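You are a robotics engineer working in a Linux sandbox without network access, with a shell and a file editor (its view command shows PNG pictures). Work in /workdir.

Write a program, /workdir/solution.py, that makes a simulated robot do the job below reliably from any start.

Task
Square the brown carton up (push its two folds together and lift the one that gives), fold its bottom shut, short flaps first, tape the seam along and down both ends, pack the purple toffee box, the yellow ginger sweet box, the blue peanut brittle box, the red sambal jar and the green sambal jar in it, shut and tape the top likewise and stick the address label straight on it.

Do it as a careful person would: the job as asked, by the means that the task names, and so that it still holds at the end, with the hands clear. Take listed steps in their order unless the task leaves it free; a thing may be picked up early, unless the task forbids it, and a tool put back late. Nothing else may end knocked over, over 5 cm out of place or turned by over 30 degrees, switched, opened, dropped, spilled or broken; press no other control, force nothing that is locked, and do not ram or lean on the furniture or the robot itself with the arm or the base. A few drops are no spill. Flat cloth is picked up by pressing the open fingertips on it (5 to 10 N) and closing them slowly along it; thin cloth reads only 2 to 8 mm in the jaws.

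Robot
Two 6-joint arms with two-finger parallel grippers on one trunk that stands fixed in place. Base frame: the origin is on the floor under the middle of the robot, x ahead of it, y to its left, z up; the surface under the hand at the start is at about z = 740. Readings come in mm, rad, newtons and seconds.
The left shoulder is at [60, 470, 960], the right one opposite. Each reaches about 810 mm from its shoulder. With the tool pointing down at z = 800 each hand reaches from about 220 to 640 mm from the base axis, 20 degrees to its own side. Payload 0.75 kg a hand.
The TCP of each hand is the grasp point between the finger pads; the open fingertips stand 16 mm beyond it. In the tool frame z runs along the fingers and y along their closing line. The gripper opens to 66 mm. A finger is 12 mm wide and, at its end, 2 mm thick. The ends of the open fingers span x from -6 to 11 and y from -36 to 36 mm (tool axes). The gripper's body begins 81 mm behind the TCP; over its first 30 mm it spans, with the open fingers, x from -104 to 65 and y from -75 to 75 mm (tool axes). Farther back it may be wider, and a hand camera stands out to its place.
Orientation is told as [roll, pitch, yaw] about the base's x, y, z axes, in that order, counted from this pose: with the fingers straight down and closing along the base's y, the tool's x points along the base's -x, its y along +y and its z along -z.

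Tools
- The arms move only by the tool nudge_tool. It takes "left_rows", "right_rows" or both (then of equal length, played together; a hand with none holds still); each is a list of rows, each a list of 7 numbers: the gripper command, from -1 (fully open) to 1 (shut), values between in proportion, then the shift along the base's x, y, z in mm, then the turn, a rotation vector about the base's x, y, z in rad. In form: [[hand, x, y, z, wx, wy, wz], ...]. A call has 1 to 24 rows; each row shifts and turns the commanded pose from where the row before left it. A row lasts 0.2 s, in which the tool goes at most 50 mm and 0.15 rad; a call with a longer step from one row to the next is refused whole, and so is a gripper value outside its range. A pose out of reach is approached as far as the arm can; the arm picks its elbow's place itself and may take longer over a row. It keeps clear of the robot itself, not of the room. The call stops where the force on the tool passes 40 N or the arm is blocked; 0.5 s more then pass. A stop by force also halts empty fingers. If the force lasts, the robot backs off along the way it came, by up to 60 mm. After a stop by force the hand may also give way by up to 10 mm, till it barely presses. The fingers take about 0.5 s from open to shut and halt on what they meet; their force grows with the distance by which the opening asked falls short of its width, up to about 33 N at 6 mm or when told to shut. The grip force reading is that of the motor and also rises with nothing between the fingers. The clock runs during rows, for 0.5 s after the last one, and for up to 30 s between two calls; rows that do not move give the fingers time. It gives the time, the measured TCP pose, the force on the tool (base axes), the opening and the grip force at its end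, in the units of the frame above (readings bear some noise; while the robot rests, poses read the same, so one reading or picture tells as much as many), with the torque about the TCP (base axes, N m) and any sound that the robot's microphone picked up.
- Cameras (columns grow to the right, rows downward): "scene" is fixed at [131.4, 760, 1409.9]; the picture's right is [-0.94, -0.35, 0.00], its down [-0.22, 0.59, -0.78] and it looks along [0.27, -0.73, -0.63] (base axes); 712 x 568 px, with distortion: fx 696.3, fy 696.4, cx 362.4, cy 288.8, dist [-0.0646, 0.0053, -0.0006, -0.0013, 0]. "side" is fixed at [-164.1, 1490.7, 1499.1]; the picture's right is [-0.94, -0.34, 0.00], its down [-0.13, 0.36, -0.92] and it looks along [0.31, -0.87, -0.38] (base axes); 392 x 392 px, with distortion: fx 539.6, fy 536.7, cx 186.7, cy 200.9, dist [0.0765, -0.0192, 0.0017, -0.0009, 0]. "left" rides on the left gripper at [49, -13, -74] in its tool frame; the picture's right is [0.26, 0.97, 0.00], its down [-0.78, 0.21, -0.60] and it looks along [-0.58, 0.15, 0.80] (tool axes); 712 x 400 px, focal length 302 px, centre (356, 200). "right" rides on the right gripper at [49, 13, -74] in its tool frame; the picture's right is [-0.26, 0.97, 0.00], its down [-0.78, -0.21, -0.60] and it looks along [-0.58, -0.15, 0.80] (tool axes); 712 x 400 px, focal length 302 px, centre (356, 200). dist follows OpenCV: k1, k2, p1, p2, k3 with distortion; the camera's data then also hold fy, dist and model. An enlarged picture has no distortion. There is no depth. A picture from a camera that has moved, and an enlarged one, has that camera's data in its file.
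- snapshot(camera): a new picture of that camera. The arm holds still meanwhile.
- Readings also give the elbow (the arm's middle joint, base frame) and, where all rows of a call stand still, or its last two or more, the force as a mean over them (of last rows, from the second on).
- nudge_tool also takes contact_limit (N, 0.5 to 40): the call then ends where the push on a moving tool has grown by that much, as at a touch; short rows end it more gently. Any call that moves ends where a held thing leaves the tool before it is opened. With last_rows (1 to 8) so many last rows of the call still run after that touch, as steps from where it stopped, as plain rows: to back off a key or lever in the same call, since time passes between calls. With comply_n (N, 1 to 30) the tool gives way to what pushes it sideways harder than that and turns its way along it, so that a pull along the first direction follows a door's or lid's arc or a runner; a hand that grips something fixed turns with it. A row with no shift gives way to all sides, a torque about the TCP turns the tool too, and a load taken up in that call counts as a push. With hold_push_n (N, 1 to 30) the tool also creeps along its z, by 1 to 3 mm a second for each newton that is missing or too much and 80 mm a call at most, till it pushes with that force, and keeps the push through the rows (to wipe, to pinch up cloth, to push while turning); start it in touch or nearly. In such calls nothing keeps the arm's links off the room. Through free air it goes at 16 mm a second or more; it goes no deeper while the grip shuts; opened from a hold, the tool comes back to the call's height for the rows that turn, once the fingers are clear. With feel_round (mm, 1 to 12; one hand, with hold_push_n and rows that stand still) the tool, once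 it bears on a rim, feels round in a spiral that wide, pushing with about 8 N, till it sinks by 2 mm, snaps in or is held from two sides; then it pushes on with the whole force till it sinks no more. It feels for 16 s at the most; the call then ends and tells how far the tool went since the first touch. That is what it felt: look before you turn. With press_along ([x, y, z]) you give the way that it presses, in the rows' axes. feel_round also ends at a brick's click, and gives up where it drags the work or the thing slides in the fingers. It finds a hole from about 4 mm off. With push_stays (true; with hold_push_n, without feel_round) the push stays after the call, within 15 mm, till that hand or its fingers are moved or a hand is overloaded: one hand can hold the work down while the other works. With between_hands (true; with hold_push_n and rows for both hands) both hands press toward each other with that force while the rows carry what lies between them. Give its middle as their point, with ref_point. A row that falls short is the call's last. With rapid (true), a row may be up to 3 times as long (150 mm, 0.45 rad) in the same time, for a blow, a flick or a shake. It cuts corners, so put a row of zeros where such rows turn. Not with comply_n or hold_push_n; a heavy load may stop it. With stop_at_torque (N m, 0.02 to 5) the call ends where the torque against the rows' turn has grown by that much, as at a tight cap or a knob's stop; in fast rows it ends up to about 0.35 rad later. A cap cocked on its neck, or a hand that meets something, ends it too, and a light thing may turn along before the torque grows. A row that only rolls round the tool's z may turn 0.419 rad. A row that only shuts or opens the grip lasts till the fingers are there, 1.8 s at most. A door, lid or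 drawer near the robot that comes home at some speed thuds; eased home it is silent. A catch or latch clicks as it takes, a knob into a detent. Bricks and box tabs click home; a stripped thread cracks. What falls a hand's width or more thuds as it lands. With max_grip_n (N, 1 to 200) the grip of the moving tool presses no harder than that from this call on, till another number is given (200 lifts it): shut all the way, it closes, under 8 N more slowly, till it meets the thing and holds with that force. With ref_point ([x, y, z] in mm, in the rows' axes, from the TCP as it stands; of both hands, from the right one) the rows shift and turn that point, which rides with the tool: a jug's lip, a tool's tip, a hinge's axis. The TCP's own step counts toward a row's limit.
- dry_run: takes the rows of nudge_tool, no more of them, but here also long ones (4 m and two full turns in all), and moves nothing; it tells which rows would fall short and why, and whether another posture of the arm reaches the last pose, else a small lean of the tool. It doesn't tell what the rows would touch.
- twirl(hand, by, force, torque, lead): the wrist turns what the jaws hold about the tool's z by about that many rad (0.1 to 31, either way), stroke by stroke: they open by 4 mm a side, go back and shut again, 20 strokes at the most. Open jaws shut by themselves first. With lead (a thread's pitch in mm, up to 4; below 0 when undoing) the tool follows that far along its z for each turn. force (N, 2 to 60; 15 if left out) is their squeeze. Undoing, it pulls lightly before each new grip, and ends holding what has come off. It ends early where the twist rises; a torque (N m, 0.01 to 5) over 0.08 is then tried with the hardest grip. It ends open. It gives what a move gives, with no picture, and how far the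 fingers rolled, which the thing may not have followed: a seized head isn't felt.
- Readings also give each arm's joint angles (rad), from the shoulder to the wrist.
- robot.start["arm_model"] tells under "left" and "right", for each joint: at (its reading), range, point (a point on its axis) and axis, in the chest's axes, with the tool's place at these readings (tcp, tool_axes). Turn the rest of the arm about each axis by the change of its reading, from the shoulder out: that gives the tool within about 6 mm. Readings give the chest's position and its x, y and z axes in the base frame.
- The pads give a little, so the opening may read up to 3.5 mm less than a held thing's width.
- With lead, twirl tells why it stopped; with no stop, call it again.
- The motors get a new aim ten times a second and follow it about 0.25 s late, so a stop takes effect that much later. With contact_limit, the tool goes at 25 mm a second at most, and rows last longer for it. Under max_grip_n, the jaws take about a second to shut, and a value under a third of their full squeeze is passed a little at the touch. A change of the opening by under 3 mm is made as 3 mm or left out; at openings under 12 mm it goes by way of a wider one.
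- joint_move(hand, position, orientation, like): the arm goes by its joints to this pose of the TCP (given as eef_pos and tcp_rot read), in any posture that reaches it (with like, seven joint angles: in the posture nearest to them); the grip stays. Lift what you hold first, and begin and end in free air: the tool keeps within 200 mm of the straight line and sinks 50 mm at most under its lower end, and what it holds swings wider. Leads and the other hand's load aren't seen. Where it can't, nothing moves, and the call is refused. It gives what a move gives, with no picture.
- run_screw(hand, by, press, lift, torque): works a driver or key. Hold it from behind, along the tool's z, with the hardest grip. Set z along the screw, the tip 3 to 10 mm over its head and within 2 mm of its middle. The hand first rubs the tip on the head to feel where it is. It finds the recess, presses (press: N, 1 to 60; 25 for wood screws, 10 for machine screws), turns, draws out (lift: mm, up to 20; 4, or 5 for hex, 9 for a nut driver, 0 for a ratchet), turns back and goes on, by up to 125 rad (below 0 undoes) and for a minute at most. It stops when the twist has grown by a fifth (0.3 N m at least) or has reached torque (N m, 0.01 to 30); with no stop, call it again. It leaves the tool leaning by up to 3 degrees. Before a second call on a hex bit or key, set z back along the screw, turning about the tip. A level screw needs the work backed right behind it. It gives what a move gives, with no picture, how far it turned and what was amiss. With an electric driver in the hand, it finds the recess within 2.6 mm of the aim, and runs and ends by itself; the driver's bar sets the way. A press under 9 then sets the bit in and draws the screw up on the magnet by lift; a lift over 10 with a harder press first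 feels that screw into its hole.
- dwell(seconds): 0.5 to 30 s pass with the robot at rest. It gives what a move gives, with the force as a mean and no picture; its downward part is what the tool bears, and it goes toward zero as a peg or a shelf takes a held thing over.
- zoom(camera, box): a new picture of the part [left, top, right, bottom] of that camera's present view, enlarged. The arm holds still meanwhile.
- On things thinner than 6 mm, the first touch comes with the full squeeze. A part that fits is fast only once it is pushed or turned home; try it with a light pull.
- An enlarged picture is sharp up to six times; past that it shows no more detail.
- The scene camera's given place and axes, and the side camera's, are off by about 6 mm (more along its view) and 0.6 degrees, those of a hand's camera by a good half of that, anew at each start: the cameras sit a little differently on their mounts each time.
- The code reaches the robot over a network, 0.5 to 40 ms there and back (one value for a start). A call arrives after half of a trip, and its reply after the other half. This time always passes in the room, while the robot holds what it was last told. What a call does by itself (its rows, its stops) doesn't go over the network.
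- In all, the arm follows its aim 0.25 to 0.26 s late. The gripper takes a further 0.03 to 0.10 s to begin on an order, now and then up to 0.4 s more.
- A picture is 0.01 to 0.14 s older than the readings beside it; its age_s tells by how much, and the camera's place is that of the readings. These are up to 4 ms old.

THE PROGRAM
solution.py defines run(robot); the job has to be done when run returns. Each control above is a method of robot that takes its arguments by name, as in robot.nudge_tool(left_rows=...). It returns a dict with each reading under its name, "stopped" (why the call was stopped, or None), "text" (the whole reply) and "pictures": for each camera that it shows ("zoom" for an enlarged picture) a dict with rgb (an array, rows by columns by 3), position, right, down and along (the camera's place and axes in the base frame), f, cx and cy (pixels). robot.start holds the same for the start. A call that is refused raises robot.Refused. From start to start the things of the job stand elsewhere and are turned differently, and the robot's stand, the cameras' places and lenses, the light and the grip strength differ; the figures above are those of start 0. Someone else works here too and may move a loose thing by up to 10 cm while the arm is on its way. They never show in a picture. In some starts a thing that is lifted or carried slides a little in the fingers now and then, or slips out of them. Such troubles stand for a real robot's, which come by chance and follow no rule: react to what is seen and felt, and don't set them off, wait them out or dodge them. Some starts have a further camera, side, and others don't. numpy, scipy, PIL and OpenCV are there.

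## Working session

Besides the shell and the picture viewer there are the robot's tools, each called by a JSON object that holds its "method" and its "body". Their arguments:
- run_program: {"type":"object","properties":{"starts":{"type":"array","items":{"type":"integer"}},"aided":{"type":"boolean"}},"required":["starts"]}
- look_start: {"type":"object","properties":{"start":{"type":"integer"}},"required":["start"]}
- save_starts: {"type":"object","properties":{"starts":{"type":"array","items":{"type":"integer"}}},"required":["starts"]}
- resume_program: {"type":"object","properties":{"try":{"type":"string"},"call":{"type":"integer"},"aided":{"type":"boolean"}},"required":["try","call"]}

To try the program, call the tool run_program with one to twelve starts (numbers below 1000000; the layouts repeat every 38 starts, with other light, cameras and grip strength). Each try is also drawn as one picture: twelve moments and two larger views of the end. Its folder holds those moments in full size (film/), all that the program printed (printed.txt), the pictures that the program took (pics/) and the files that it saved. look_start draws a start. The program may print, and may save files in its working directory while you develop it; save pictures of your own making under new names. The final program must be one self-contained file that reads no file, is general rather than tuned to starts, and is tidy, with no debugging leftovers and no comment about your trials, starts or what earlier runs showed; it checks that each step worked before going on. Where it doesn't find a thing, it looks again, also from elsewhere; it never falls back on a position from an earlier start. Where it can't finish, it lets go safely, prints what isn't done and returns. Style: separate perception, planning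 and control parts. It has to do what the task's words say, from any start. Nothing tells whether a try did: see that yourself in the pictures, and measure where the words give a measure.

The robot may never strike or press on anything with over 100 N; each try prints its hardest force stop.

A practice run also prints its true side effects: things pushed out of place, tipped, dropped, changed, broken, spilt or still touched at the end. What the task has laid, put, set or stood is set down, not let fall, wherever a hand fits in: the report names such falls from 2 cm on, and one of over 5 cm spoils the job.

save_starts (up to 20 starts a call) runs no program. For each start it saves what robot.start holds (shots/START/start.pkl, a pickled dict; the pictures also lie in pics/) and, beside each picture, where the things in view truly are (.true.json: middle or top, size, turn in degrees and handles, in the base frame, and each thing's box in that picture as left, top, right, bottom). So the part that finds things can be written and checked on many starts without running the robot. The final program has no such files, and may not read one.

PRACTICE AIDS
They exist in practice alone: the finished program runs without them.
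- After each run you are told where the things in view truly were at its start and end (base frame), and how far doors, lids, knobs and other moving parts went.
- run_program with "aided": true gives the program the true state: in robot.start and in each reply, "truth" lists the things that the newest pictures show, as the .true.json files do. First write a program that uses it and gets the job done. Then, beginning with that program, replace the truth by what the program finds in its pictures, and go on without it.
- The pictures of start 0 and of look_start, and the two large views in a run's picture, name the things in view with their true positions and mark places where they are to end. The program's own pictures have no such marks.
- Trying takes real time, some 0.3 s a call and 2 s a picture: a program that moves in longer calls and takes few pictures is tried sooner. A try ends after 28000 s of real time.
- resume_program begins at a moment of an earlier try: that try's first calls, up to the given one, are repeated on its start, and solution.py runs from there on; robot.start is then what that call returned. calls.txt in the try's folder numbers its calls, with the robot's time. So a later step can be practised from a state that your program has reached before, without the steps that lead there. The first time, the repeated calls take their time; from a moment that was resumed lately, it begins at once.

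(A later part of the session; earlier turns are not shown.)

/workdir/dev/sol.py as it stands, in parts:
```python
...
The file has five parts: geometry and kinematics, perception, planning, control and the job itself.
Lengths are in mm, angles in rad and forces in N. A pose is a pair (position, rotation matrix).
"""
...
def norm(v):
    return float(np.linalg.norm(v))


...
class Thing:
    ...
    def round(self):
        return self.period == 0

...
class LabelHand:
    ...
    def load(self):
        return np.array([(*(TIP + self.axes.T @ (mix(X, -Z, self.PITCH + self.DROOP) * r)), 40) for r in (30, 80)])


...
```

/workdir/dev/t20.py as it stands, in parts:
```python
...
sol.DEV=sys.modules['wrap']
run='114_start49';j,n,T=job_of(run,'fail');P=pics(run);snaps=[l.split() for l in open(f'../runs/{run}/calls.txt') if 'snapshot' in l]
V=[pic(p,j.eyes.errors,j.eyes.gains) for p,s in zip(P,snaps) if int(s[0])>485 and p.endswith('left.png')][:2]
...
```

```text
truly, at the start (base frame, mm): brown carton middle [339.0, -8.0, 742.0], turned -89.0 degrees; purple toffee box middle [328.0, 332.0, 756.0], turned -118.0 degrees; brown carton inside top [294.0, -9.0, 828.0], turned -89.0 degrees; yellow ginger sweet box middle [577.0, 68.0, 755.0], turned 116.0 degrees; blue peanut brittle box middle [609.0, 189.0, 757.0], turned -152.0 degrees; red sambal jar middle [327.0, 185.0, 770.0], turned -138.0 degrees; green sambal jar middle [441.0, 231.0, 770.0], turned 144.0 degrees; address label middle [738.0, -374.0, 815.0], turned -90.0 degrees; brown carton back wall middle [341.0, -178.0, 752.0], turned to 178.0 degrees (shut 90.0, open 0.0); brown carton left wall middle [339.0, 27.0, 749.0], turned to 2.0 degrees (shut 90.0, open 0.0); brown carton back top flap middle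 [435.0, -177.0, 752.0], turned to 0.0 degrees (shut 90.0, open 0.0); brown carton front top flap middle [433.0, -7.0, 742.0], turned to 0.0 degrees (shut 90.0, open 0.0); brown carton back bottom flap middle [247.0, -179.0, 752.0], turned to 0.0 degrees (shut 90.0, open 0.0); brown carton front bottom flap middle [245.0, -9.0, 742.0], turned to 0.0 degrees (shut 90.0, open 0.0); brown carton left top flap middle [428.0, 28.0, 749.0], turned to 0.0 degrees (shut 90.0, open 0.0); brown carton left bottom flap middle [249.0, 26.0, 749.0], turned to 0.0 degrees (shut 90.0, open 0.0)
truly, at the end (base frame, mm): brown carton middle [350.0, -165.0, 792.0], turned 141.0 degrees; purple toffee box middle [429.0, -65.0, 763.0], turned -37.0 degrees; brown carton inside top [405.0, -98.0, 748.0], turned 141.0 degrees; yellow ginger sweet box middle [424.0, -50.0, 794.0], turned 143.0 degrees; blue peanut brittle box middle [377.0, -127.0, 765.0], turned 142.0 degrees; red sambal jar middle [372.0, 0.0, 777.0], turned -117.0 degrees; green sambal jar middle [306.0, -80.0, 777.0], turned 168.0 degrees; address label middle [382.0, -126.0, 845.0], turned 52.0 degrees; red tape gun middle [432.0, -529.0, 769.0], turned 12.0 degrees; brown carton front top flap middle [377.0, -132.0, 843.0], turned to 90.3 degrees (shut 90.0, open 0.0); brown carton left top flap middle [462.0, -147.0, 839.0], turned to 90.0 degrees (shut 90.0, open 0.0); brown carton left wall middle [497.0, -173.0, 792.0], turned to 87.8 degrees (shut 90.0, open 0.0); brown carton back top flap middle [427.0, -60.0, 843.0], turned to 90.2 degrees (shut 90.0, open 0.0); brown carton front bottom flap middle [377.0, -132.0, 742.0], turned to 90.0 degrees (shut 90.0, open 0.0); brown carton right top flap middle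 [342.0, -45.0, 839.0], turned to 90.0 degrees (shut 90.0, open 0.0); brown carton left bottom flap middle [462.0, -147.0, 745.0], turned to 89.7 degrees (shut 90.0, open 0.0)
truly, parts that move: brown carton back wall turns from 90 (shut) to 0 (open) degrees: 178 at the start, 45 to 178 on the way, 92.2 at the end; brown carton left wall turns from 90 (shut) to 0 (open) degrees: 2 at the start, 2 to 135 on the way, 87.8 at the end; brown carton back top flap turns from 90 (shut) to 0 (open) degrees: 0 at the start, -0.6 to 90.3 on the way, 90.2 at the end; brown carton front top flap turns from 90 (shut) to 0 (open) degrees: 0 at the start, -0.5 to 90.3 on the way, 90.3 at the end; brown carton back bottom flap turns from 90 (shut) to 0 (open) degrees: 0 at the start, -2.3 to 90.3 on the way, 90 at the end; brown carton front bottom flap turns from 90 (shut) to 0 (open) degrees: 0 at the start, 0 to 90.3 on the way, 90 at the end; brown carton left top flap turns from 90 (shut) to 0 (open) degrees: 0 at the start, 0 to 147.9 on the way, 90 at the end; brown carton left bottom flap turns from 90 (shut) to 0 (open) degrees: 0 at the start, 0 to 151.6 on the way, 89.7 at the end
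The carton is packed, taped and labelled.

start 104: the program ran to its end; ended at 1166 s after 686 calls; force stops 0; side effects: none; picture: runs/146_start104/film.png
truly, at the start (base frame, mm): brown carton middle [413.0, -22.0, 742.0], turned -115.0 degrees; purple toffee box middle [336.0, 275.0, 756.0], turned 43.0 degrees; brown carton inside top [373.0, -3.0, 828.0], turned -115.0 degrees; yellow ginger sweet box middle [448.0, 199.0, 755.0], turned 101.0 degrees; blue peanut brittle box middle [550.0, 191.0, 757.0], turned 31.0 degrees; red sambal jar middle [248.0, 124.0, 770.0], turned 64.0 degrees; green sambal jar middle [537.0, 334.0, 770.0], turned -101.0 degrees; address label middle [673.0, -350.0, 815.0], turned -116.0 degrees; brown carton back wall middle [342.0, -176.0, 752.0], turned to 178.0 degrees (shut 90.0, open 0.0); brown carton back bottom flap middle [257.0, -137.0, 752.0], turned to 0.0 degrees (shut 90.0, open 0.0); brown carton front bottom flap middle [328.0, 17.0, 742.0], turned to 0.0 degrees (shut 90.0, open 0.0); brown carton left wall middle [428.0, 10.0, 749.0], turned to 2.0 degrees (shut 90.0, open 0.0); brown carton left bottom flap middle [346.0, 47.0, 749.0], turned to 0.0 degrees (shut 90.0, open 0.0); brown carton right bottom flap middle [246.0, -171.0, 745.0], turned to -0.0 degrees (shut 90.0, open 0.0); brown carton back top flap middle [428.0, -215.0, 752.0], turned to 0.0 degrees (shut 90.0, open 0.0); brown carton front top flap middle [498.0, -61.0, 742.0], turned to 0.0 degrees (shut 90.0, open 0.0)
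truly, at the end (base frame, mm): brown carton middle [346.0, -161.0, 792.0], turned 142.0 degrees; purple toffee box middle [420.0, -58.0, 763.0], turned 141.0 degrees; brown carton inside top [399.0, -92.0, 748.0], turned 142.0 degrees; yellow ginger sweet box middle [412.0, -47.0, 794.0], turned 142.0 degrees; blue peanut brittle box middle [368.0, -124.0, 765.0], turned -42.0 degrees; red sambal jar middle [361.0, 13.0, 777.0], turned -179.0 degrees; green sambal jar middle [308.0, -62.0, 777.0], turned -48.0 degrees; address label middle [373.0, -123.0, 845.0], turned 51.0 degrees; red tape gun middle [435.0, -509.0, 769.0], turned -1.0 degrees; brown carton front top flap middle [372.0, -126.0, 843.0], turned to 90.2 degrees (shut 90.0, open 0.0); brown carton left top flap middle [459.0, -139.0, 839.0], turned to 89.9 degrees (shut 90.0, open 0.0); brown carton left wall middle [493.0, -165.0, 792.0], turned to 88.2 degrees (shut 90.0, open 0.0); brown carton back top flap middle [422.0, -54.0, 843.0], turned to 90.2 degrees (shut 90.0, open 0.0); brown carton front bottom flap middle [372.0, -126.0, 742.0], turned to 90.0 degrees (shut 90.0, open 0.0); brown carton right top flap middle [335.0, -41.0, 839.0], turned to 89.9 degrees (shut 90.0, open 0.0); brown carton left bottom flap middle [459.0, -139.0, 745.0], turned to 89.7 degrees (shut 90.0, open 0.0)
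truly, parts that move: brown carton back wall turns from 90 (shut) to 0 (open) degrees: 178 at the start, 45 to 178 on the way, 91.8 at the end; brown carton back bottom flap turns from 90 (shut) to 0 (open) degrees: 0 at the start, -2.8 to 90.3 on the way, 90 at the end; brown carton front bottom flap turns from 90 (shut) to 0 (open) degrees: 0 at the start, -1.9 to 90.3 on the way, 90 at the end; brown carton left wall turns from 90 (shut) to 0 (open) degrees: 2 at the start, 2 to 135 on the way, 88.2 at the end; brown carton left bottom flap turns from 90 (shut) to 0 (open) degrees: 0 at the start, 0 to 147.9 on the way, 89.7 at the end; brown carton right bottom flap turns from 90 (shut) to 0 (open) degrees: -0 at the start, -0 to 148.6 on the way, 89.7 at the end; brown carton back top flap turns from 90 (shut) to 0 (open) degrees: 0 at the start, -1.1 to 90.3 on the way, 90.2 at the end; brown carton front top flap turns from 90 (shut) to 0 (open) degrees: 0 at the start, -0.5 to 90.3 on the way, 90.2 at the end
The carton is packed, taped and labelled.

start 105: the program ran to its end; ended at 1129 s after 694 calls; force stops 0; side effects: none; picture: runs/146_start105/film.png
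truly, at the start (base frame, mm): brown carton middle [415.0, 35.0, 742.0], turned -90.0 degrees; purple toffee box middle [317.0, 421.0, 756.0], turned -9.0 degrees; brown carton inside top [370.0, 35.0, 828.0], turned -90.0 degrees; yellow ginger sweet box middle [586.0, 281.0, 755.0], turned -110.0 degrees; blue peanut brittle box middle [594.0, 120.0, 757.0], turned -84.0 degrees; red sambal jar middle [281.0, 260.0, 770.0], turned -49.0 degrees; green sambal jar middle [366.0, 315.0, 770.0], turned 166.0 degrees; address label middle [635.0, -300.0, 815.0], turned -90.0 degrees; brown carton back bottom flap middle [321.0, -135.0, 752.0], turned to 0.0 degrees (shut 90.0, open 0.0); brown carton front bottom flap middle [321.0, 35.0, 742.0], turned to 0.0 degrees (shut 90.0, open 0.0); brown carton back wall middle [415.0, -135.0, 752.0], turned to 178.0 degrees (shut 90.0, open 0.0); brown carton left bottom flap middle [325.0, 70.0, 749.0], turned to 0.0 degrees (shut 90.0, open 0.0); brown carton left wall middle [415.0, 70.0, 749.0], turned to 2.0 degrees (shut 90.0, open 0.0); brown carton right bottom flap middle [325.0, -170.0, 745.0], turned to -0.0 degrees (shut 90.0, open 0.0); brown carton right wall middle [415.0, -170.0, 745.0], turned to 2.0 degrees (shut 90.0, open 0.0); brown carton back top flap middle [509.0, -135.0, 752.0], turned to 0.0 degrees (shut 90.0, open 0.0)
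truly, at the end (base frame, mm): brown carton middle [352.0, -160.0, 792.0], turned 143.0 degrees; purple toffee box middle [421.0, -58.0, 763.0], turned 145.0 degrees; brown carton inside top [405.0, -91.0, 748.0], turned 143.0 degrees; yellow ginger sweet box middle [416.0, -42.0, 794.0], turned -34.0 degrees; blue peanut brittle box middle [376.0, -126.0, 765.0], turned 145.0 degrees; red sambal jar middle [359.0, 4.0, 777.0], turned -173.0 degrees; green sambal jar middle [310.0, -67.0, 777.0], turned 148.0 degrees; address label middle [374.0, -121.0, 845.0], turned 52.0 degrees; red tape gun middle [420.0, -428.0, 769.0], turned 1.0 degrees; brown carton front top flap middle [378.0, -126.0, 843.0], turned to 90.2 degrees (shut 90.0, open 0.0); brown carton left top flap middle [464.0, -138.0, 839.0], turned to 90.0 degrees (shut 90.0, open 0.0); brown carton left wall middle [499.0, -163.0, 792.0], turned to 87.9 degrees (shut 90.0, open 0.0); brown carton back top flap middle [426.0, -53.0, 843.0], turned to 90.2 degrees (shut 90.0, open 0.0); brown carton right top flap middle [341.0, -41.0, 839.0], turned to 90.0 degrees (shut 90.0, open 0.0); brown carton front bottom flap middle [378.0, -126.0, 742.0], turned to 90.0 degrees (shut 90.0, open 0.0); brown carton left bottom flap middle [464.0, -138.0, 745.0], turned to 89.7 degrees (shut 90.0, open 0.0)
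truly, parts that move: brown carton back bottom flap turns from 90 (shut) to 0 (open) degrees: 0 at the start, -2.8 to 90.3 on the way, 90 at the end; brown carton front bottom flap turns from 90 (shut) to 0 (open) degrees: 0 at the start, -2.1 to 90.3 on the way, 90 at the end; brown carton back wall turns from 90 (shut) to 0 (open) degrees: 178 at the start, 45 to 178 on the way, 92.1 at the end; brown carton left bottom flap turns from 90 (shut) to 0 (open) degrees: 0 at the start, 0 to 147.1 on the way, 89.7 at the end; brown carton left wall turns from 90 (shut) to 0 (open) degrees: 2 at the start, 2 to 135 on the way, 87.9 at the end; brown carton right bottom flap turns from 90 (shut) to 0 (open) degrees: -0 at the start, -0 to 146.4 on the way, 89.7 at the end; brown carton right wall turns from 90 (shut) to 0 (open) degrees: 2 at the start, 2 to 135 on the way, 87.9 at the end; brown carton back top flap turns from 90 (shut) to 0 (open) degrees: 0 at the start, 0 to 90.3 on the way, 90.2 at the end
The carton is packed, taped and labelled.

start 106: the program ran to its end; ended at 1052 s after 625 calls; force stops 0; side effects: none; picture: runs/146_start106/film.png
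truly, at the start (base frame, mm): brown carton middle [384.0, -43.0, 742.0], turned -93.0 degrees; purple toffee box middle [474.0, 166.0, 756.0], turned -17.0 degrees; brown carton inside top [340.0, -41.0, 828.0], turned -93.0 degrees; yellow ginger sweet box middle [488.0, 290.0, 755.0], turned 34.0 degrees; blue peanut brittle box middle [630.0, 230.0, 757.0], turned -94.0 degrees; red sambal jar middle [295.0, 144.0, 770.0], turned 180.0 degrees; green sambal jar middle [334.0, 244.0, 770.0], turned 92.0 degrees; address label middle [615.0, -385.0, 815.0], turned -114.0 degrees; brown carton back wall middle [375.0, -213.0, 752.0], turned to 178.0 degrees (shut 90.0, open 0.0); brown carton back bottom flap middle [282.0, -208.0, 752.0], turned to 0.0 degrees (shut 90.0, open 0.0); brown carton front bottom flap middle [290.0, -38.0, 742.0], turned to 0.0 degrees (shut 90.0, open 0.0); brown carton left bottom flap middle [296.0, -4.0, 749.0], turned to 0.0 degrees (shut 90.0, open 0.0); brown carton left wall middle [386.0, -8.0, 749.0], turned to 2.0 degrees (shut 90.0, open 0.0); brown carton back top flap middle [469.0, -218.0, 752.0], turned to 0.0 degrees (shut 90.0, open 0.0); brown carton front top flap middle [478.0, -48.0, 742.0], turned to 0.0 degrees (shut 90.0, open 0.0); brown carton left top flap middle [476.0, -13.0, 749.0], turned to 0.0 degrees (shut 90.0, open 0.0)
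truly, at the end (base frame, mm): brown carton middle [356.0, -159.0, 792.0], turned 143.0 degrees; purple toffee box middle [426.0, -55.0, 763.0], turned 145.0 degrees; brown carton inside top [408.0, -90.0, 748.0], turned 143.0 degrees; yellow ginger sweet box middle [421.0, -42.0, 794.0], turned 145.0 degrees; blue peanut brittle box middle [379.0, -122.0, 765.0], turned -37.0 degrees; red sambal jar middle [367.0, 8.0, 777.0], turned -62.0 degrees; green sambal jar middle [312.0, -74.0, 777.0], turned 63.0 degrees; address label middle [384.0, -119.0, 845.0], turned 53.0 degrees; red tape gun middle [377.0, -454.0, 769.0], turned -5.0 degrees; brown carton front top flap middle [382.0, -124.0, 843.0], turned to 90.2 degrees (shut 90.0, open 0.0); brown carton left top flap middle [467.0, -137.0, 839.0], turned to 90.0 degrees (shut 90.0, open 0.0); brown carton left wall middle [503.0, -161.0, 792.0], turned to 87.8 degrees (shut 90.0, open 0.0); label feeder middle [639.0, -395.0, 777.0], turned -114.0 degrees; brown carton back top flap middle [430.0, -51.0, 843.0], turned to 90.2 degrees (shut 90.0, open 0.0); brown carton front bottom flap middle [382.0, -124.0, 742.0], turned to 90.0 degrees (shut 90.0, open 0.0); brown carton right top flap middle [344.0, -39.0, 839.0], turned to 90.0 degrees (shut 90.0, open 0.0)
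truly, parts that move: brown carton back wall turns from 90 (shut) to 0 (open) degrees: 178 at the start, 45 to 178 on the way, 92.2 at the end; brown carton back bottom flap turns from 90 (shut) to 0 (open) degrees: 0 at the start, -2.2 to 90.3 on the way, 90 at the end; brown carton front bottom flap turns from 90 (shut) to 0 (open) degrees: 0 at the start, 0 to 90.3 on the way, 90 at the end; brown carton left bottom flap turns from 90 (shut) to 0 (open) degrees: 0 at the start, 0 to 150.1 on the way, 89.7 at the end; brown carton left wall turns from 90 (shut) to 0 (open) degrees: 2 at the start, 2 to 135 on the way, 87.8 at the end; brown carton back top flap turns from 90 (shut) to 0 (open) degrees: 0 at the start, -1.9 to 90.3 on the way, 90.2 at the end; brown carton front top flap turns from 90 (shut) to 0 (open) degrees: 0 at the start, 0 to 90.3 on the way, 90.2 at the end; brown carton left top flap turns from 90 (shut) to 0 (open) degrees: 0 at the start, 0 to 148.5 on the way, 90 at the end
The carton is packed, taped and labelled.

start 107: the program ran to its end; ended at 1044 s after 632 calls; force stops 0; side effects: none; picture: runs/146_start107/film.png
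truly, at the start (base frame, mm): brown carton middle [345.0, 25.0, 742.0], turned -93.0 degrees; purple toffee box middle [391.0, 408.0, 756.0], turned 49.0 degrees; brown carton inside top [300.0, 27.0, 828.0], turned -93.0 degrees; yellow ginger sweet box middle [430.0, 277.0, 755.0], turned -89.0 degrees; blue peanut brittle box middle [312.0, 236.0, 757.0], turned -160.0 degrees; red sambal jar middle [547.0, 40.0, 770.0], turned 94.0 degrees; green sambal jar middle [287.0, 412.0, 770.0], turned -29.0 degrees; address label middle [645.0, -306.0, 815.0], turned -123.0 degrees; brown carton back wall middle [335.0, -145.0, 752.0], turned to 178.0 degrees (shut 90.0, open 0.0); brown carton back top flap middle [428.0, -151.0, 752.0], turned to 0.0 degrees (shut 90.0, open 0.0); brown carton back bottom flap middle [241.0, -139.0, 752.0], turned to 0.0 degrees (shut 90.0, open 0.0); brown carton right wall middle [333.0, -180.0, 745.0], turned to 2.0 degrees (shut 90.0, open 0.0); brown carton left wall middle [347.0, 60.0, 749.0], turned to 2.0 degrees (shut 90.0, open 0.0); brown carton front top flap middle [438.0, 19.0, 742.0], turned to 0.0 degrees (shut 90.0, open 0.0); brown carton right bottom flap middle [243.0, -175.0, 745.0], turned to -0.0 degrees (shut 90.0, open 0.0); brown carton front bottom flap middle [251.0, 30.0, 742.0], turned to 0.0 degrees (shut 90.0, open 0.0)
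truly, at the end (base frame, mm): brown carton middle [339.0, -121.0, 792.0], turned 141.0 degrees; purple toffee box middle [411.0, -21.0, 763.0], turned -36.0 degrees; brown carton inside top [394.0, -53.0, 748.0], turned 141.0 degrees; yellow ginger sweet box middle [406.0, -4.0, 794.0], turned -37.0 degrees; blue peanut brittle box middle [364.0, -85.0, 765.0], turned -38.0 degrees; red sambal jar middle [355.0, 46.0, 777.0], turned -33.0 degrees; green sambal jar middle [297.0, -26.0, 777.0], turned -49.0 degrees; address label middle [368.0, -87.0, 845.0], turned 51.0 degrees; red tape gun middle [368.0, -352.0, 769.0], turned 18.0 degrees; brown carton front top flap middle [367.0, -87.0, 843.0], turned to 90.0 degrees (shut 90.0, open 0.0); brown carton left top flap middle [452.0, -102.0, 839.0], turned to 89.8 degrees (shut 90.0, open 0.0); brown carton left wall middle [486.0, -128.0, 792.0], turned to 87.7 degrees (shut 90.0, open 0.0)
truly, parts that move: brown carton back wall turns from 90 (shut) to 0 (open) degrees: 178 at the start, 45 to 178 on the way, 92.3 at the end; brown carton back top flap turns from 90 (shut) to 0 (open) degrees: 0 at the start, -1.9 to 90.3 on the way, 90 at the end; brown carton back bottom flap turns from 90 (shut) to 0 (open) degrees: 0 at the start, -2.5 to 90.3 on the way, 90 at the end; brown carton right wall turns from 90 (shut) to 0 (open) degrees: 2 at the start, 2 to 135 on the way, 87.7 at the end; brown carton left wall turns from 90 (shut) to 0 (open) degrees: 2 at the start, 2 to 135 on the way, 87.7 at the end; brown carton front top flap turns from 90 (shut) to 0 (open) degrees: 0 at the start, -0.7 to 90.3 on the way, 90 at the end; brown carton right bottom flap turns from 90 (shut) to 0 (open) degrees: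 -0 at the start, -0 to 146.2 on the way, 89.7 at the end; brown carton front bottom flap turns from 90 (shut) to 0 (open) degrees: 0 at the start, -1.6 to 90.3 on the way, 90 at the end
The carton is packed, taped and labelled.

start 108: the program ran to its end; ended at 1058 s after 648 calls; force stops 0; side effects: none; picture: runs/146_start108/film.png
truly, at the start (base frame, mm): brown carton middle [382.0, -41.0, 742.0], turned -84.0 degrees; purple toffee box middle [263.0, 171.0, 756.0], turned -160.0 degrees; brown carton inside top [337.0, -46.0, 828.0], turned -84.0 degrees; yellow ginger sweet box middle [330.0, 288.0, 755.0], turned -67.0 degrees; blue peanut brittle box middle [556.0, -81.0, 757.0], turned 103.0 degrees; red sambal jar middle [261.0, 389.0, 770.0], turned -68.0 degrees; green sambal jar middle [491.0, 319.0, 770.0], turned -8.0 degrees; address label middle [684.0, -312.0, 815.0], turned -99.0 degrees; red tape gun middle [429.0, -476.0, 769.0], turned 29.0 degrees; brown carton left wall middle [378.0, -6.0, 749.0], turned to 2.0 degrees (shut 90.0, open 0.0); brown carton left bottom flap middle [289.0, -15.0, 749.0], turned to 0.0 degrees (shut 90.0, open 0.0); brown carton left top flap middle [468.0, 3.0, 749.0], turned to 0.0 degrees (shut 90.0, open 0.0); brown carton front bottom flap middle [288.0, -51.0, 742.0], turned to 0.0 degrees (shut 90.0, open 0.0); brown carton front top flap middle [475.0, -32.0, 742.0], turned to 0.0 degrees (shut 90.0, open 0.0)
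truly, at the end (base frame, mm): brown carton middle [353.0, -158.0, 792.0], turned 142.0 degrees; purple toffee box middle [423.0, -56.0, 763.0], turned 145.0 degrees; brown carton inside top [406.0, -89.0, 748.0], turned 142.0 degrees; yellow ginger sweet box middle [418.0, -42.0, 794.0], turned 144.0 degrees; blue peanut brittle box middle [377.0, -122.0, 765.0], turned -36.0 degrees; red sambal jar middle [365.0, 7.0, 777.0], turned -82.0 degrees; green sambal jar middle [306.0, -75.0, 777.0], turned 28.0 degrees; address label middle [377.0, -124.0, 845.0], turned 54.0 degrees; red tape gun middle [432.0, -484.0, 769.0], turned 29.0 degrees; brown carton front top flap middle [379.0, -124.0, 843.0], turned to 90.2 degrees (shut 90.0, open 0.0); brown carton left top flap middle [465.0, -137.0, 839.0], turned to 90.2 degrees (shut 90.0, open 0.0); brown carton left wall middle [500.0, -162.0, 792.0], turned to 87.7 degrees (shut 90.0, open 0.0); brown carton back top flap middle [428.0, -51.0, 843.0], turned to 90.2 degrees (shut 90.0, open 0.0); brown carton front bottom flap middle [379.0, -124.0, 742.0], turned to 90.0 degrees (shut 90.0, open 0.0); brown carton right top flap middle [342.0, -38.0, 839.0], turned to 90.0 degrees (shut 90.0, open 0.0); brown carton left bottom flap middle [465.0, -137.0, 745.0], turned to 89.7 degrees (shut 90.0, open 0.0)
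truly, parts that move: brown carton left wall turns from 90 (shut) to 0 (open) degrees: 2 at the start, 2 to 135 on the way, 87.7 at the end; brown carton left bottom flap turns from 90 (shut) to 0 (open) degrees: 0 at the start, 0 to 150.2 on the way, 89.7 at the end; brown carton left top flap turns from 90 (shut) to 0 (open) degrees: 0 at the start, -1.4 to 149 on the way, 90.2 at the end; brown carton front bottom flap turns from 90 (shut) to 0 (open) degrees: 0 at the start, -0.2 to 90.3 on the way, 90 at the end; brown carton front top flap turns from 90 (shut) to 0 (open) degrees: 0 at the start, 0 to 90.3 on the way, 90.2 at the end; brown carton back wall turns from 90 (shut) to 0 (open) degrees: 178 at the start, 45 to 178 on the way, 92.3 at the end; brown carton back bottom flap turns from 90 (shut) to 0 (open) degrees: 0 at the start, -2.1 to 90.3 on the way, 90 at the end; brown carton back top flap turns from 90 (shut) to 0 (open) degrees: 0 at the start, -4.2 to 90.3 on the way, 90.2 at the end
The carton is packed, taped and labelled.

start 109: the program ran to its end; ended at 1206 s after 711 calls; force stops 0; side effects: none; picture: runs/146_start109/film.png
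truly, at the start (base frame, mm): brown carton middle [412.0, -54.0, 742.0], turned -108.0 degrees; purple toffee box middle [352.0, 208.0, 756.0], turned 121.0 degrees; brown carton inside top [369.0, -40.0, 828.0], turned -108.0 degrees; yellow ginger sweet box middle [506.0, 371.0, 755.0], turned 27.0 degrees; blue peanut brittle box middle [582.0, 159.0, 757.0], turned -83.0 degrees; red sambal jar middle [488.0, 243.0, 770.0], turned -102.0 degrees; green sambal jar middle [340.0, 359.0, 770.0], turned 7.0 degrees; address label middle [664.0, -318.0, 815.0], turned -76.0 degrees; brown carton front bottom flap middle [322.0, -25.0, 742.0], turned to 0.0 degrees (shut 90.0, open 0.0); brown carton left bottom flap middle [337.0, 7.0, 749.0], turned to 0.0 degrees (shut 90.0, open 0.0); brown carton left wall middle [422.0, -20.0, 749.0], turned to 2.0 degrees (shut 90.0, open 0.0); brown carton back bottom flap middle [271.0, -187.0, 752.0], turned to 0.0 degrees (shut 90.0, open 0.0); brown carton back wall middle [360.0, -216.0, 752.0], turned to 178.0 degrees (shut 90.0, open 0.0); brown carton right bottom flap middle [264.0, -222.0, 745.0], turned to -0.0 degrees (shut 90.0, open 0.0); brown carton right wall middle [350.0, -249.0, 745.0], turned to 2.0 degrees (shut 90.0, open 0.0); brown carton front top flap middle [501.0, -82.0, 742.0], turned to 0.0 degrees (shut 90.0, open 0.0)
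truly, at the end (base frame, mm): brown carton middle [351.0, -162.0, 792.0], turned 142.0 degrees; purple toffee box middle [421.0, -63.0, 763.0], turned -38.0 degrees; brown carton inside top [404.0, -94.0, 748.0], turned 142.0 degrees; yellow ginger sweet box middle [416.0, -46.0, 794.0], turned -37.0 degrees; blue peanut brittle box middle [372.0, -127.0, 765.0], turned 144.0 degrees; red sambal jar middle [363.0, 2.0, 777.0], turned -169.0 degrees; green sambal jar middle [308.0, -67.0, 777.0], turned -16.0 degrees; address label middle [377.0, -125.0, 845.0], turned 53.0 degrees; red tape gun middle [425.0, -466.0, 769.0], turned 10.0 degrees; brown carton front top flap middle [377.0, -128.0, 843.0], turned to 90.0 degrees (shut 90.0, open 0.0); brown carton left top flap middle [465.0, -142.0, 839.0], turned to 89.9 degrees (shut 90.0, open 0.0); brown carton left wall middle [499.0, -168.0, 792.0], turned to 88.9 degrees (shut 90.0, open 0.0); brown carton back top flap middle [429.0, -57.0, 843.0], turned to 90.2 degrees (shut 90.0, open 0.0); brown carton right top flap middle [341.0, -44.0, 839.0], turned to 89.9 degrees (shut 90.0, open 0.0); brown carton left bottom flap middle [465.0, -142.0, 745.0], turned to 89.7 degrees (shut 90.0, open 0.0)
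truly, parts that move: brown carton front bottom flap turns from 90 (shut) to 0 (open) degrees: 0 at the start, -2.8 to 90.3 on the way, 90 at the end; brown carton left bottom flap turns from 90 (shut) to 0 (open) degrees: 0 at the start, 0 to 150.5 on the way, 89.7 at the end; brown carton left wall turns from 90 (shut) to 0 (open) degrees: 2 at the start, 2 to 135 on the way, 88.9 at the end; brown carton back bottom flap turns from 90 (shut) to 0 (open) degrees: 0 at the start, -2.6 to 90.3 on the way, 90 at the end; brown carton back wall turns from 90 (shut) to 0 (open) degrees: 178 at the start, 45 to 178 on the way, 91.1 at the end; brown carton right bottom flap turns from 90 (shut) to 0 (open) degrees: -0 at the start, -0 to 146 on the way, 89.7 at the end; brown carton right wall turns from 90 (shut) to 0 (open) degrees: 2 at the start, 2 to 135 on the way, 88.9 at the end; brown carton front top flap turns from 90 (shut) to 0 (open) degrees: 0 at the start, -0.1 to 90.4 on the way, 90 at the end
The carton is packed, taped and labelled.

start 110: the program ran to its end; ended at 1023 s after 608 calls; force stops 0; side effects: none; picture: runs/146_start110/film.png
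truly, at the start (base frame, mm): brown carton middle [388.0, 52.0, 742.0], turned -114.0 degrees; purple toffee box middle [430.0, 390.0, 756.0], turned 167.0 degrees; brown carton inside top [348.0, 71.0, 828.0], turned -114.0 degrees; yellow ginger sweet box middle [405.0, 276.0, 755.0], turned 133.0 degrees; blue peanut brittle box middle [557.0, 260.0, 757.0], turned -33.0 degrees; red sambal jar middle [249.0, 245.0, 770.0], turned -41.0 degrees; green sambal jar middle [272.0, 419.0, 770.0], turned -143.0 degrees; address label middle [591.0, -283.0, 815.0], turned -93.0 degrees; brown carton back wall middle [318.0, -102.0, 752.0], turned to 178.0 degrees (shut 90.0, open 0.0); brown carton back top flap middle [404.0, -141.0, 752.0], turned to 0.0 degrees (shut 90.0, open 0.0); brown carton right wall middle [303.0, -135.0, 745.0], turned to 2.0 degrees (shut 90.0, open 0.0); brown carton back bottom flap middle [233.0, -64.0, 752.0], turned to 0.0 degrees (shut 90.0, open 0.0); brown carton right top flap middle [385.0, -172.0, 745.0], turned to -0.0 degrees (shut 90.0, open 0.0); brown carton left wall middle [403.0, 84.0, 749.0], turned to 2.0 degrees (shut 90.0, open 0.0); brown carton right bottom flap middle [222.0, -97.0, 745.0], turned to -0.0 degrees (shut 90.0, open 0.0); brown carton front top flap middle [474.0, 14.0, 742.0], turned to 0.0 degrees (shut 90.0, open 0.0)
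truly, at the end (base frame, mm): brown carton middle [325.0, -119.0, 792.0], turned 142.0 degrees; purple toffee box middle [398.0, -17.0, 763.0], turned -36.0 degrees; brown carton inside top [379.0, -51.0, 748.0], turned 142.0 degrees; yellow ginger sweet box middle [395.0, -3.0, 794.0], turned -36.0 degrees; blue peanut brittle box middle [349.0, -83.0, 765.0], turned 143.0 degrees; red sambal jar middle [335.0, 49.0, 777.0], turned -29.0 degrees; green sambal jar middle [278.0, -37.0, 777.0], turned 164.0 degrees; address label middle [351.0, -81.0, 845.0], turned 51.0 degrees; red tape gun middle [447.0, -468.0, 769.0], turned -14.0 degrees; brown carton front top flap middle [352.0, -85.0, 843.0], turned to 90.2 degrees (shut 90.0, open 0.0); brown carton left top flap middle [439.0, -99.0, 839.0], turned to 89.9 degrees (shut 90.0, open 0.0); label feeder middle [617.0, -284.0, 777.0], turned -93.0 degrees; brown carton left wall middle [474.0, -125.0, 792.0], turned to 89.0 degrees (shut 90.0, open 0.0)
truly, parts that move: brown carton back wall turns from 90 (shut) to 0 (open) degrees: 178 at the start, 45 to 178 on the way, 91 at the end; brown carton back top flap turns from 90 (shut) to 0 (open) degrees: 0 at the start, 0 to 90.3 on the way, 90.2 at the end; brown carton right wall turns from 90 (shut) to 0 (open) degrees: 2 at the start, 2 to 135 on the way, 89 at the end; brown carton back bottom flap turns from 90 (shut) to 0 (open) degrees: 0 at the start, -2.6 to 90.3 on the way, 90 at the end; brown carton right top flap turns from 90 (shut) to 0 (open) degrees: -0 at the start, -0 to 96.5 on the way, 89.9 at the end; brown carton left wall turns from 90 (shut) to 0 (open) degrees: 2 at the start, 2 to 135 on the way, 89 at the end; brown carton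 right bottom flap turns from 90 (shut) to 0 (open) degrees: -0 at the start, -0 to 146 on the way, 89.7 at the end; brown carton front top flap turns from 90 (shut) to 0 (open) degrees: 0 at the start, 0 to 90.3 on the way, 90.2 at the end
The carton is packed, taped and labelled.

start 112: the program ran to its end; ended at 1188 s after 732 calls; force stops 0; side effects: none; picture: runs/146_start112/film.png
truly, at the start (base frame, mm): brown carton middle [413.0, -6.0, 742.0], turned -103.0 degrees; purple toffee box middle [412.0, 224.0, 756.0], turned 92.0 degrees; brown carton inside top [369.0, 4.0, 828.0], turned -103.0 degrees; yellow ginger sweet box middle [521.0, 357.0, 755.0], turned -32.0 degrees; blue peanut brittle box middle [604.0, 27.0, 757.0], turned -124.0 degrees; red sambal jar middle [366.0, 361.0, 770.0], turned -142.0 degrees; green sambal jar middle [269.0, 328.0, 770.0], turned 25.0 degrees; address label middle [618.0, -253.0, 815.0], turned -85.0 degrees; red tape gun middle [439.0, -422.0, 769.0], turned 4.0 degrees; brown carton left bottom flap middle [333.0, 48.0, 749.0], turned to 0.0 degrees (shut 90.0, open 0.0); brown carton left wall middle [420.0, 28.0, 749.0], turned to 2.0 degrees (shut 90.0, open 0.0); brown carton front bottom flap middle [321.0, 15.0, 742.0], turned to 0.0 degrees (shut 90.0, open 0.0); brown carton left top flap middle [508.0, 8.0, 749.0], turned to 0.0 degrees (shut 90.0, open 0.0)
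truly, at the end (base frame, mm): brown carton middle [319.0, -141.0, 792.0], turned 142.0 degrees; purple toffee box middle [390.0, -36.0, 763.0], turned 144.0 degrees; brown carton inside top [372.0, -72.0, 748.0], turned 142.0 degrees; yellow ginger sweet box middle [381.0, -24.0, 794.0], turned -35.0 degrees; blue peanut brittle box middle [342.0, -104.0, 765.0], turned -38.0 degrees; red sambal jar middle [331.0, 26.0, 777.0], turned -62.0 degrees; green sambal jar middle [271.0, -56.0, 777.0], turned 10.0 degrees; address label middle [344.0, -110.0, 845.0], turned 55.0 degrees; red tape gun middle [441.0, -423.0, 769.0], turned 7.0 degrees; brown carton front top flap middle [346.0, -106.0, 843.0], turned to 90.2 degrees (shut 90.0, open 0.0); brown carton left top flap middle [431.0, -119.0, 839.0], turned to 90.0 degrees (shut 90.0, open 0.0); brown carton left wall middle [466.0, -144.0, 792.0], turned to 87.7 degrees (shut 90.0, open 0.0); brown carton back top flap middle [394.0, -33.0, 843.0], turned to 90.2 degrees (shut 90.0, open 0.0)
truly, parts that move: brown carton left bottom flap turns from 90 (shut) to 0 (open) degrees: 0 at the start, 0 to 151 on the way, 89.7 at the end; brown carton left wall turns from 90 (shut) to 0 (open) degrees: 2 at the start, 2 to 135 on the way, 87.7 at the end; brown carton front bottom flap turns from 90 (shut) to 0 (open) degrees: 0 at the start, -1.5 to 90.3 on the way, 90 at the end; brown carton left top flap turns from 90 (shut) to 0 (open) degrees: 0 at the start, 0 to 146.9 on the way, 90 at the end; brown carton front top flap turns from 90 (shut) to 0 (open) degrees: 0 at the start, 0 to 90.3 on the way, 90.2 at the end; brown carton back wall turns from 90 (shut) to 0 (open) degrees: 178 at the start, 45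 to 178 on the way, 92.3 at the end; brown carton back top flap turns from 90 (shut) to 0 (open) degrees: 0 at the start, -0.7 to 90.3 on the way, 90.2 at the end; brown carton right top flap turns from 90 (shut) to 0 (open) degrees: -0 at the start, -0 to 99.9 on the way, 90 at the end
The carton is packed, taped and labelled.
```

```bash
cd /workdir; cmp solution.py dev/cand4.py && echo same; cat dev/ends.py; cd dev; python3 ends.py 146 100 101 102 103 104 105; cp v.png /tmp/v1.png; python3 ends.py 146 106 107 108 109 110 112; cp v.png /tmp/v2.png
```

```text
same
"""ends.py RUN s1 s2 ...: per start the two end views of the top's tape check and the label check"""
import sys,glob,cv2,numpy as np
run=sys.argv[1];rows=[]
for s in sys.argv[2:]:
    P=sorted([p for p in glob.glob(f'/workdir/runs/{run}_start{s}/pics/*.png')],key=lambda p:int(p.split('/')[-1].split('_')[0]))
    N=[(int(p.split('/')[-1].split('_')[0]),p[:-4].split('_')[-1],p) for p in P]
    tri=[i for i in range(len(N)-2) if [n[1] for n in N[i:i+3]]==['scene','left','right'] and N[i+2][0]==N[i][0]+2]
    lab=[i for i in range(len(N)-1) if [n[1] for n in N[i:i+2]]==['right','scene'] and N[i+1][0]==N[i][0]+1 and i not in [t+2 for t in tri]]
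    t=[i for i in tri if i<lab[-2]][-1]
    ims=[cv2.imread(N[t+1][2]),cv2.imread(N[t+2][2]),cv2.imread(N[lab[-1]][2])]
    ims=[cv2.resize(i[20:330,120:590],None,fx=0.62,fy=0.62,interpolation=cv2.INTER_AREA) for i in ims]
    r=np.hstack(ims);cv2.putText(r,s,(4,22),0,0.8,(0,255,255),2);rows.append(r)
if len(rows)%2: rows.append(rows[0]*0)
cv2.imwrite('/workdir/dev/v.png',np.vstack([np.hstack(rows[i:i+2]) for i in range(0,len(rows),2)]))
```

View /tmp/v1.png

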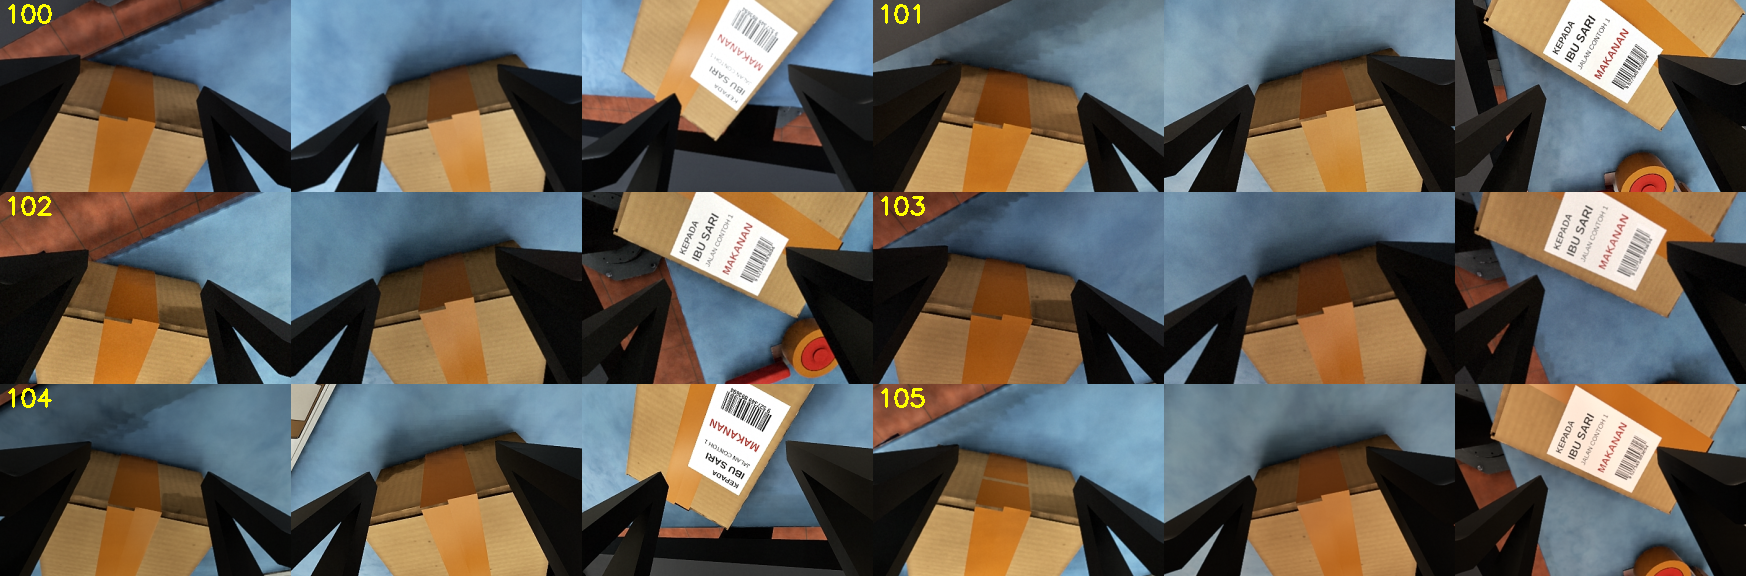

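View /tmp/v2.png

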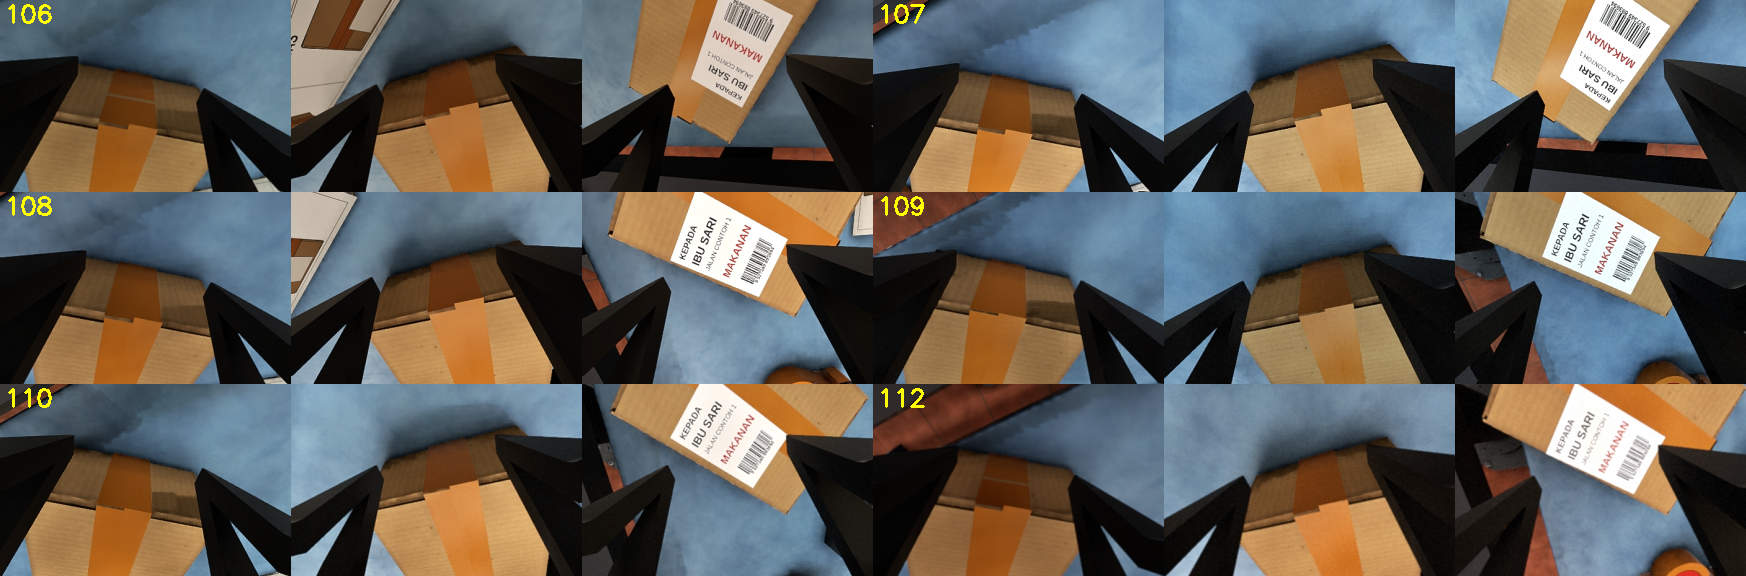

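```bash
cd /workdir; grep -n "rig.wait(" src/* | cut -c1-110; cat > dev/events.py <<'E'
"""events.py RUN: long dwells (slips) and the bottom's tape check"""
import sys,glob,cv2,numpy as np
run=sys.argv[1];rows=[]
for d in sorted(glob.glob(f'/workdir/runs/{run}_start*')):
    C=[l.split() for l in open(d+'/calls.txt') if l[0].isdigit()];t=[float(c[1]) for c in C]
    dw=[(int(c[0]),round(t[i]-t[i-1],1)) for i,c in enumerate(C) if i and c[3]=='dwell' and t[i]-t[i-1]>1.8]
    print(d.split('start')[-1],len(C),dw)
    P=sorted(glob.glob(d+'/pics/*.png'),key=lambda p:int(p.split('/')[-1].split('_')[0]))
    N=[(int(p.split('/')[-1].split('_')[0]),p[:-4].split('_')[-1],p) for p in P]
    cre=[n for n,s in dw if s>7.5]
    kind={int(c[0]):c[3] for c in C}
    tri=[i for i in range(len(N)-2) if [n[1] for n in N[i:i+3]]==['scene','left','right'] and N[i+2][0]==N[i][0]+2 and N[i][0]>cre[1]+60 and kind.get(N[i][0]-1)=='dwell']
    i=tri[0];ims=[cv2.resize(cv2.imread(N[i+k][2])[20:330,120:590],None,fx=0.55,fy=0.55,interpolation=cv2.INTER_AREA) for k in (1,2)]
    r=np.hstack(ims);cv2.putText(r,d.split('start')[-1],(4,22),0,0.8,(0,255,255),2);rows.append(r)
while len(rows)%3: rows.append(rows[0]*0)
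cv2.imwrite('/workdir/dev/v.png',np.vstack([np.hstack(rows[i:i+3]) for i in range(0,len(rows),3)]))
E
python3 dev/events.py 146
```

```text
src/50_job.py:48:            self.rig.wait(0.5)
src/50_job.py:76:        self.rig.wait(0.5)
src/50_job.py:128:        self.rig.wait(3)
src/52_square.py:79:        rig.wait(4)
src/54_flaps.py:58:        self.rig.wait(8)
src/56_tape.py:108:        self.rig.wait(2)
src/56_tape.py:180:        rig.wait(0.5)
100 627 [(146, 4.5), (179, 8.5), (185, 8.5), (434, 8.5), (484, 2.6)]
101 600 [(135, 4.5), (167, 8.6), (173, 8.5), (430, 8.5)]Traceback (most recent call last):
  File "/workdir/dev/events.py", line 13, in <module>
    i=tri[0];ims=[cv2.resize(cv2.imread(N[i+k][2])[20:330,120:590],None,fx=0.55,fy=0.55,interpolation=cv2.INTER_AREA) for k in (1,2)]
      ~~~^^^
IndexError: list index out of range
```

View /workdir/dev/v.png

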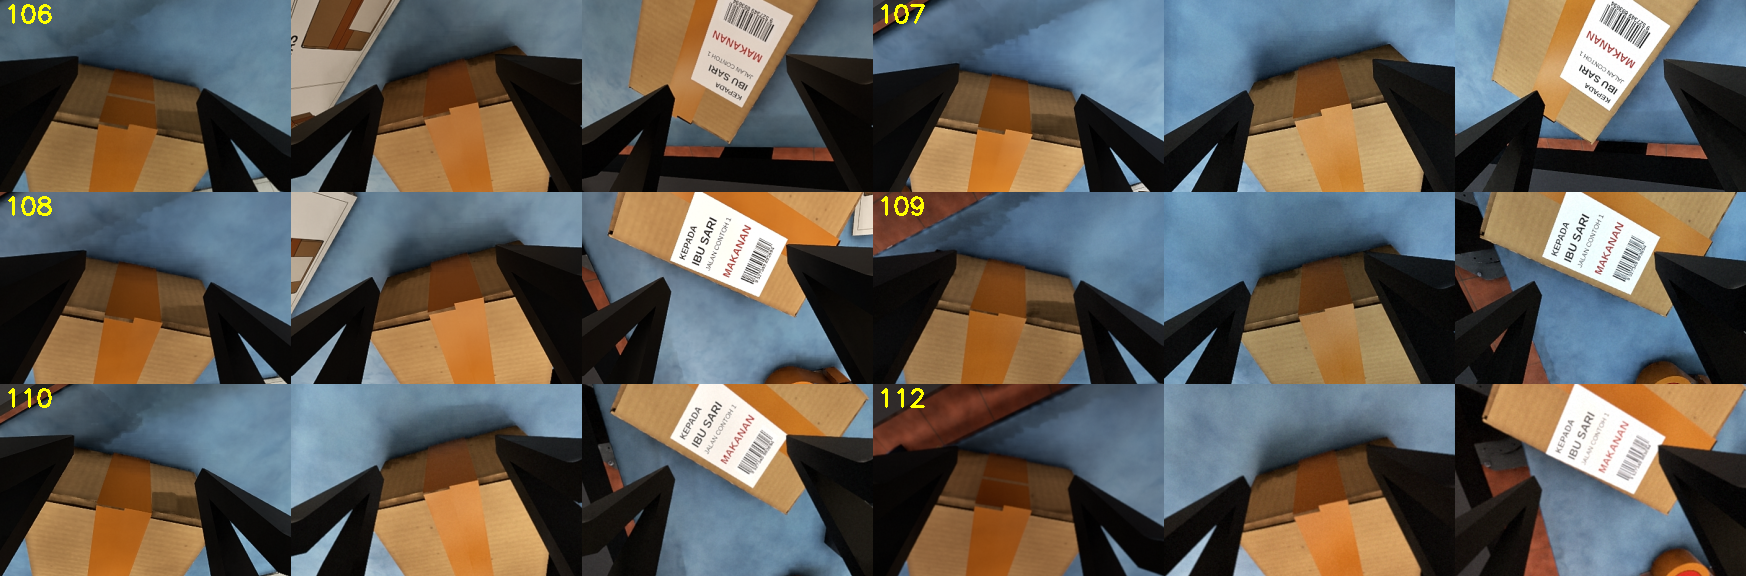

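```bash
cd /workdir; cat > dev/events.py <<'E'
"""events.py RUN: long dwells (slips) and the bottom's last tape check"""
import sys,glob,json,cv2,numpy as np
run=sys.argv[1];rows=[]
for d in sorted(glob.glob(f'/workdir/runs/{run}_start*')):
    C=[l.split() for l in open(d+'/calls.txt') if l[0].isdigit()];t=[float(c[1]) for c in C]
    dw=[(int(c[0]),round(t[i]-t[i-1],1)) for i,c in enumerate(C) if i and c[3]=='dwell' and t[i]-t[i-1]>1.8]
    P=sorted(glob.glob(d+'/pics/*.png'),key=lambda p:int(p.split('/')[-1].split('_')[0]))
    N=[(int(p.split('/')[-1].split('_')[0]),p[:-4].split('_')[-1],p) for p in P]
    checks=[]
    for i in range(len(N)-2):
        if [n[1] for n in N[i:i+3]]==['scene','left','right'] and N[i+2][0]==N[i][0]+2:
            a,b=[np.array(json.load(open(N[i+k][2][:-4]+'.json'))['position']) for k in (1,2)]
            if 360<np.linalg.norm(a-b)<520 and abs(a[2]-b[2])<30 and a[2]<1070 and N[i][0]>150 and abs(np.degrees(np.arctan2(*(b-a)[1::-1]))+38)<16: checks.append((i,N[i][0],int(a[2])))
    print(d.split('start')[-1],len(C),'dwells',[x for x in dw if x[1]<4.2],'checks',[c[1:] for c in checks])
    low=[c for c in checks if c[2]>1000]
    if not low: continue
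    i=low[-1][0];ims=[cv2.resize(cv2.imread(N[i+k][2])[20:330,120:590],None,fx=0.55,fy=0.55,interpolation=cv2.INTER_AREA) for k in (1,2)]
    r=np.hstack(ims);cv2.putText(r,d.split('start')[-1],(4,22),0,0.8,(0,255,255),2);rows.append(r)
while len(rows)%3: rows.append(rows[0]*0)
cv2.imwrite('/workdir/dev/v.png',np.vstack([np.hstack(rows[i:i+3]) for i in range(0,len(rows),3)]))
E
python3 dev/events.py 146
```

```text
100 627 dwells [(484, 2.6)] checks [(315, 1049), (613, 966)]
101 600 dwells [] checks [(315, 1052), (575, 967)]
102 599 dwells [] checks [(313, 1047), (587, 966)]
103 621 dwells [] checks [(342, 1050), (606, 967)]
104 686 dwells [] checks [(331, 1046), (414, 1046), (671, 964)]
105 694 dwells [(86, 3.5), (377, 3.5), (445, 3.5), (481, 3.5)] checks [(358, 1050), (678, 967)]
106 625 dwells [] checks [(336, 1055), (604, 969)]
107 632 dwells [] checks [(337, 1048), (604, 967)]
108 648 dwells [] checks [(377, 1057), (638, 969)]
109 711 dwells [] checks [(348, 1047), (622, 962), (698, 964)]
110 608 dwells [] checks [(331, 1050), (591, 971)]
112 732 dwells [(388, 3.5)] checks [(372, 1050), (643, 964), (718, 965)]
```

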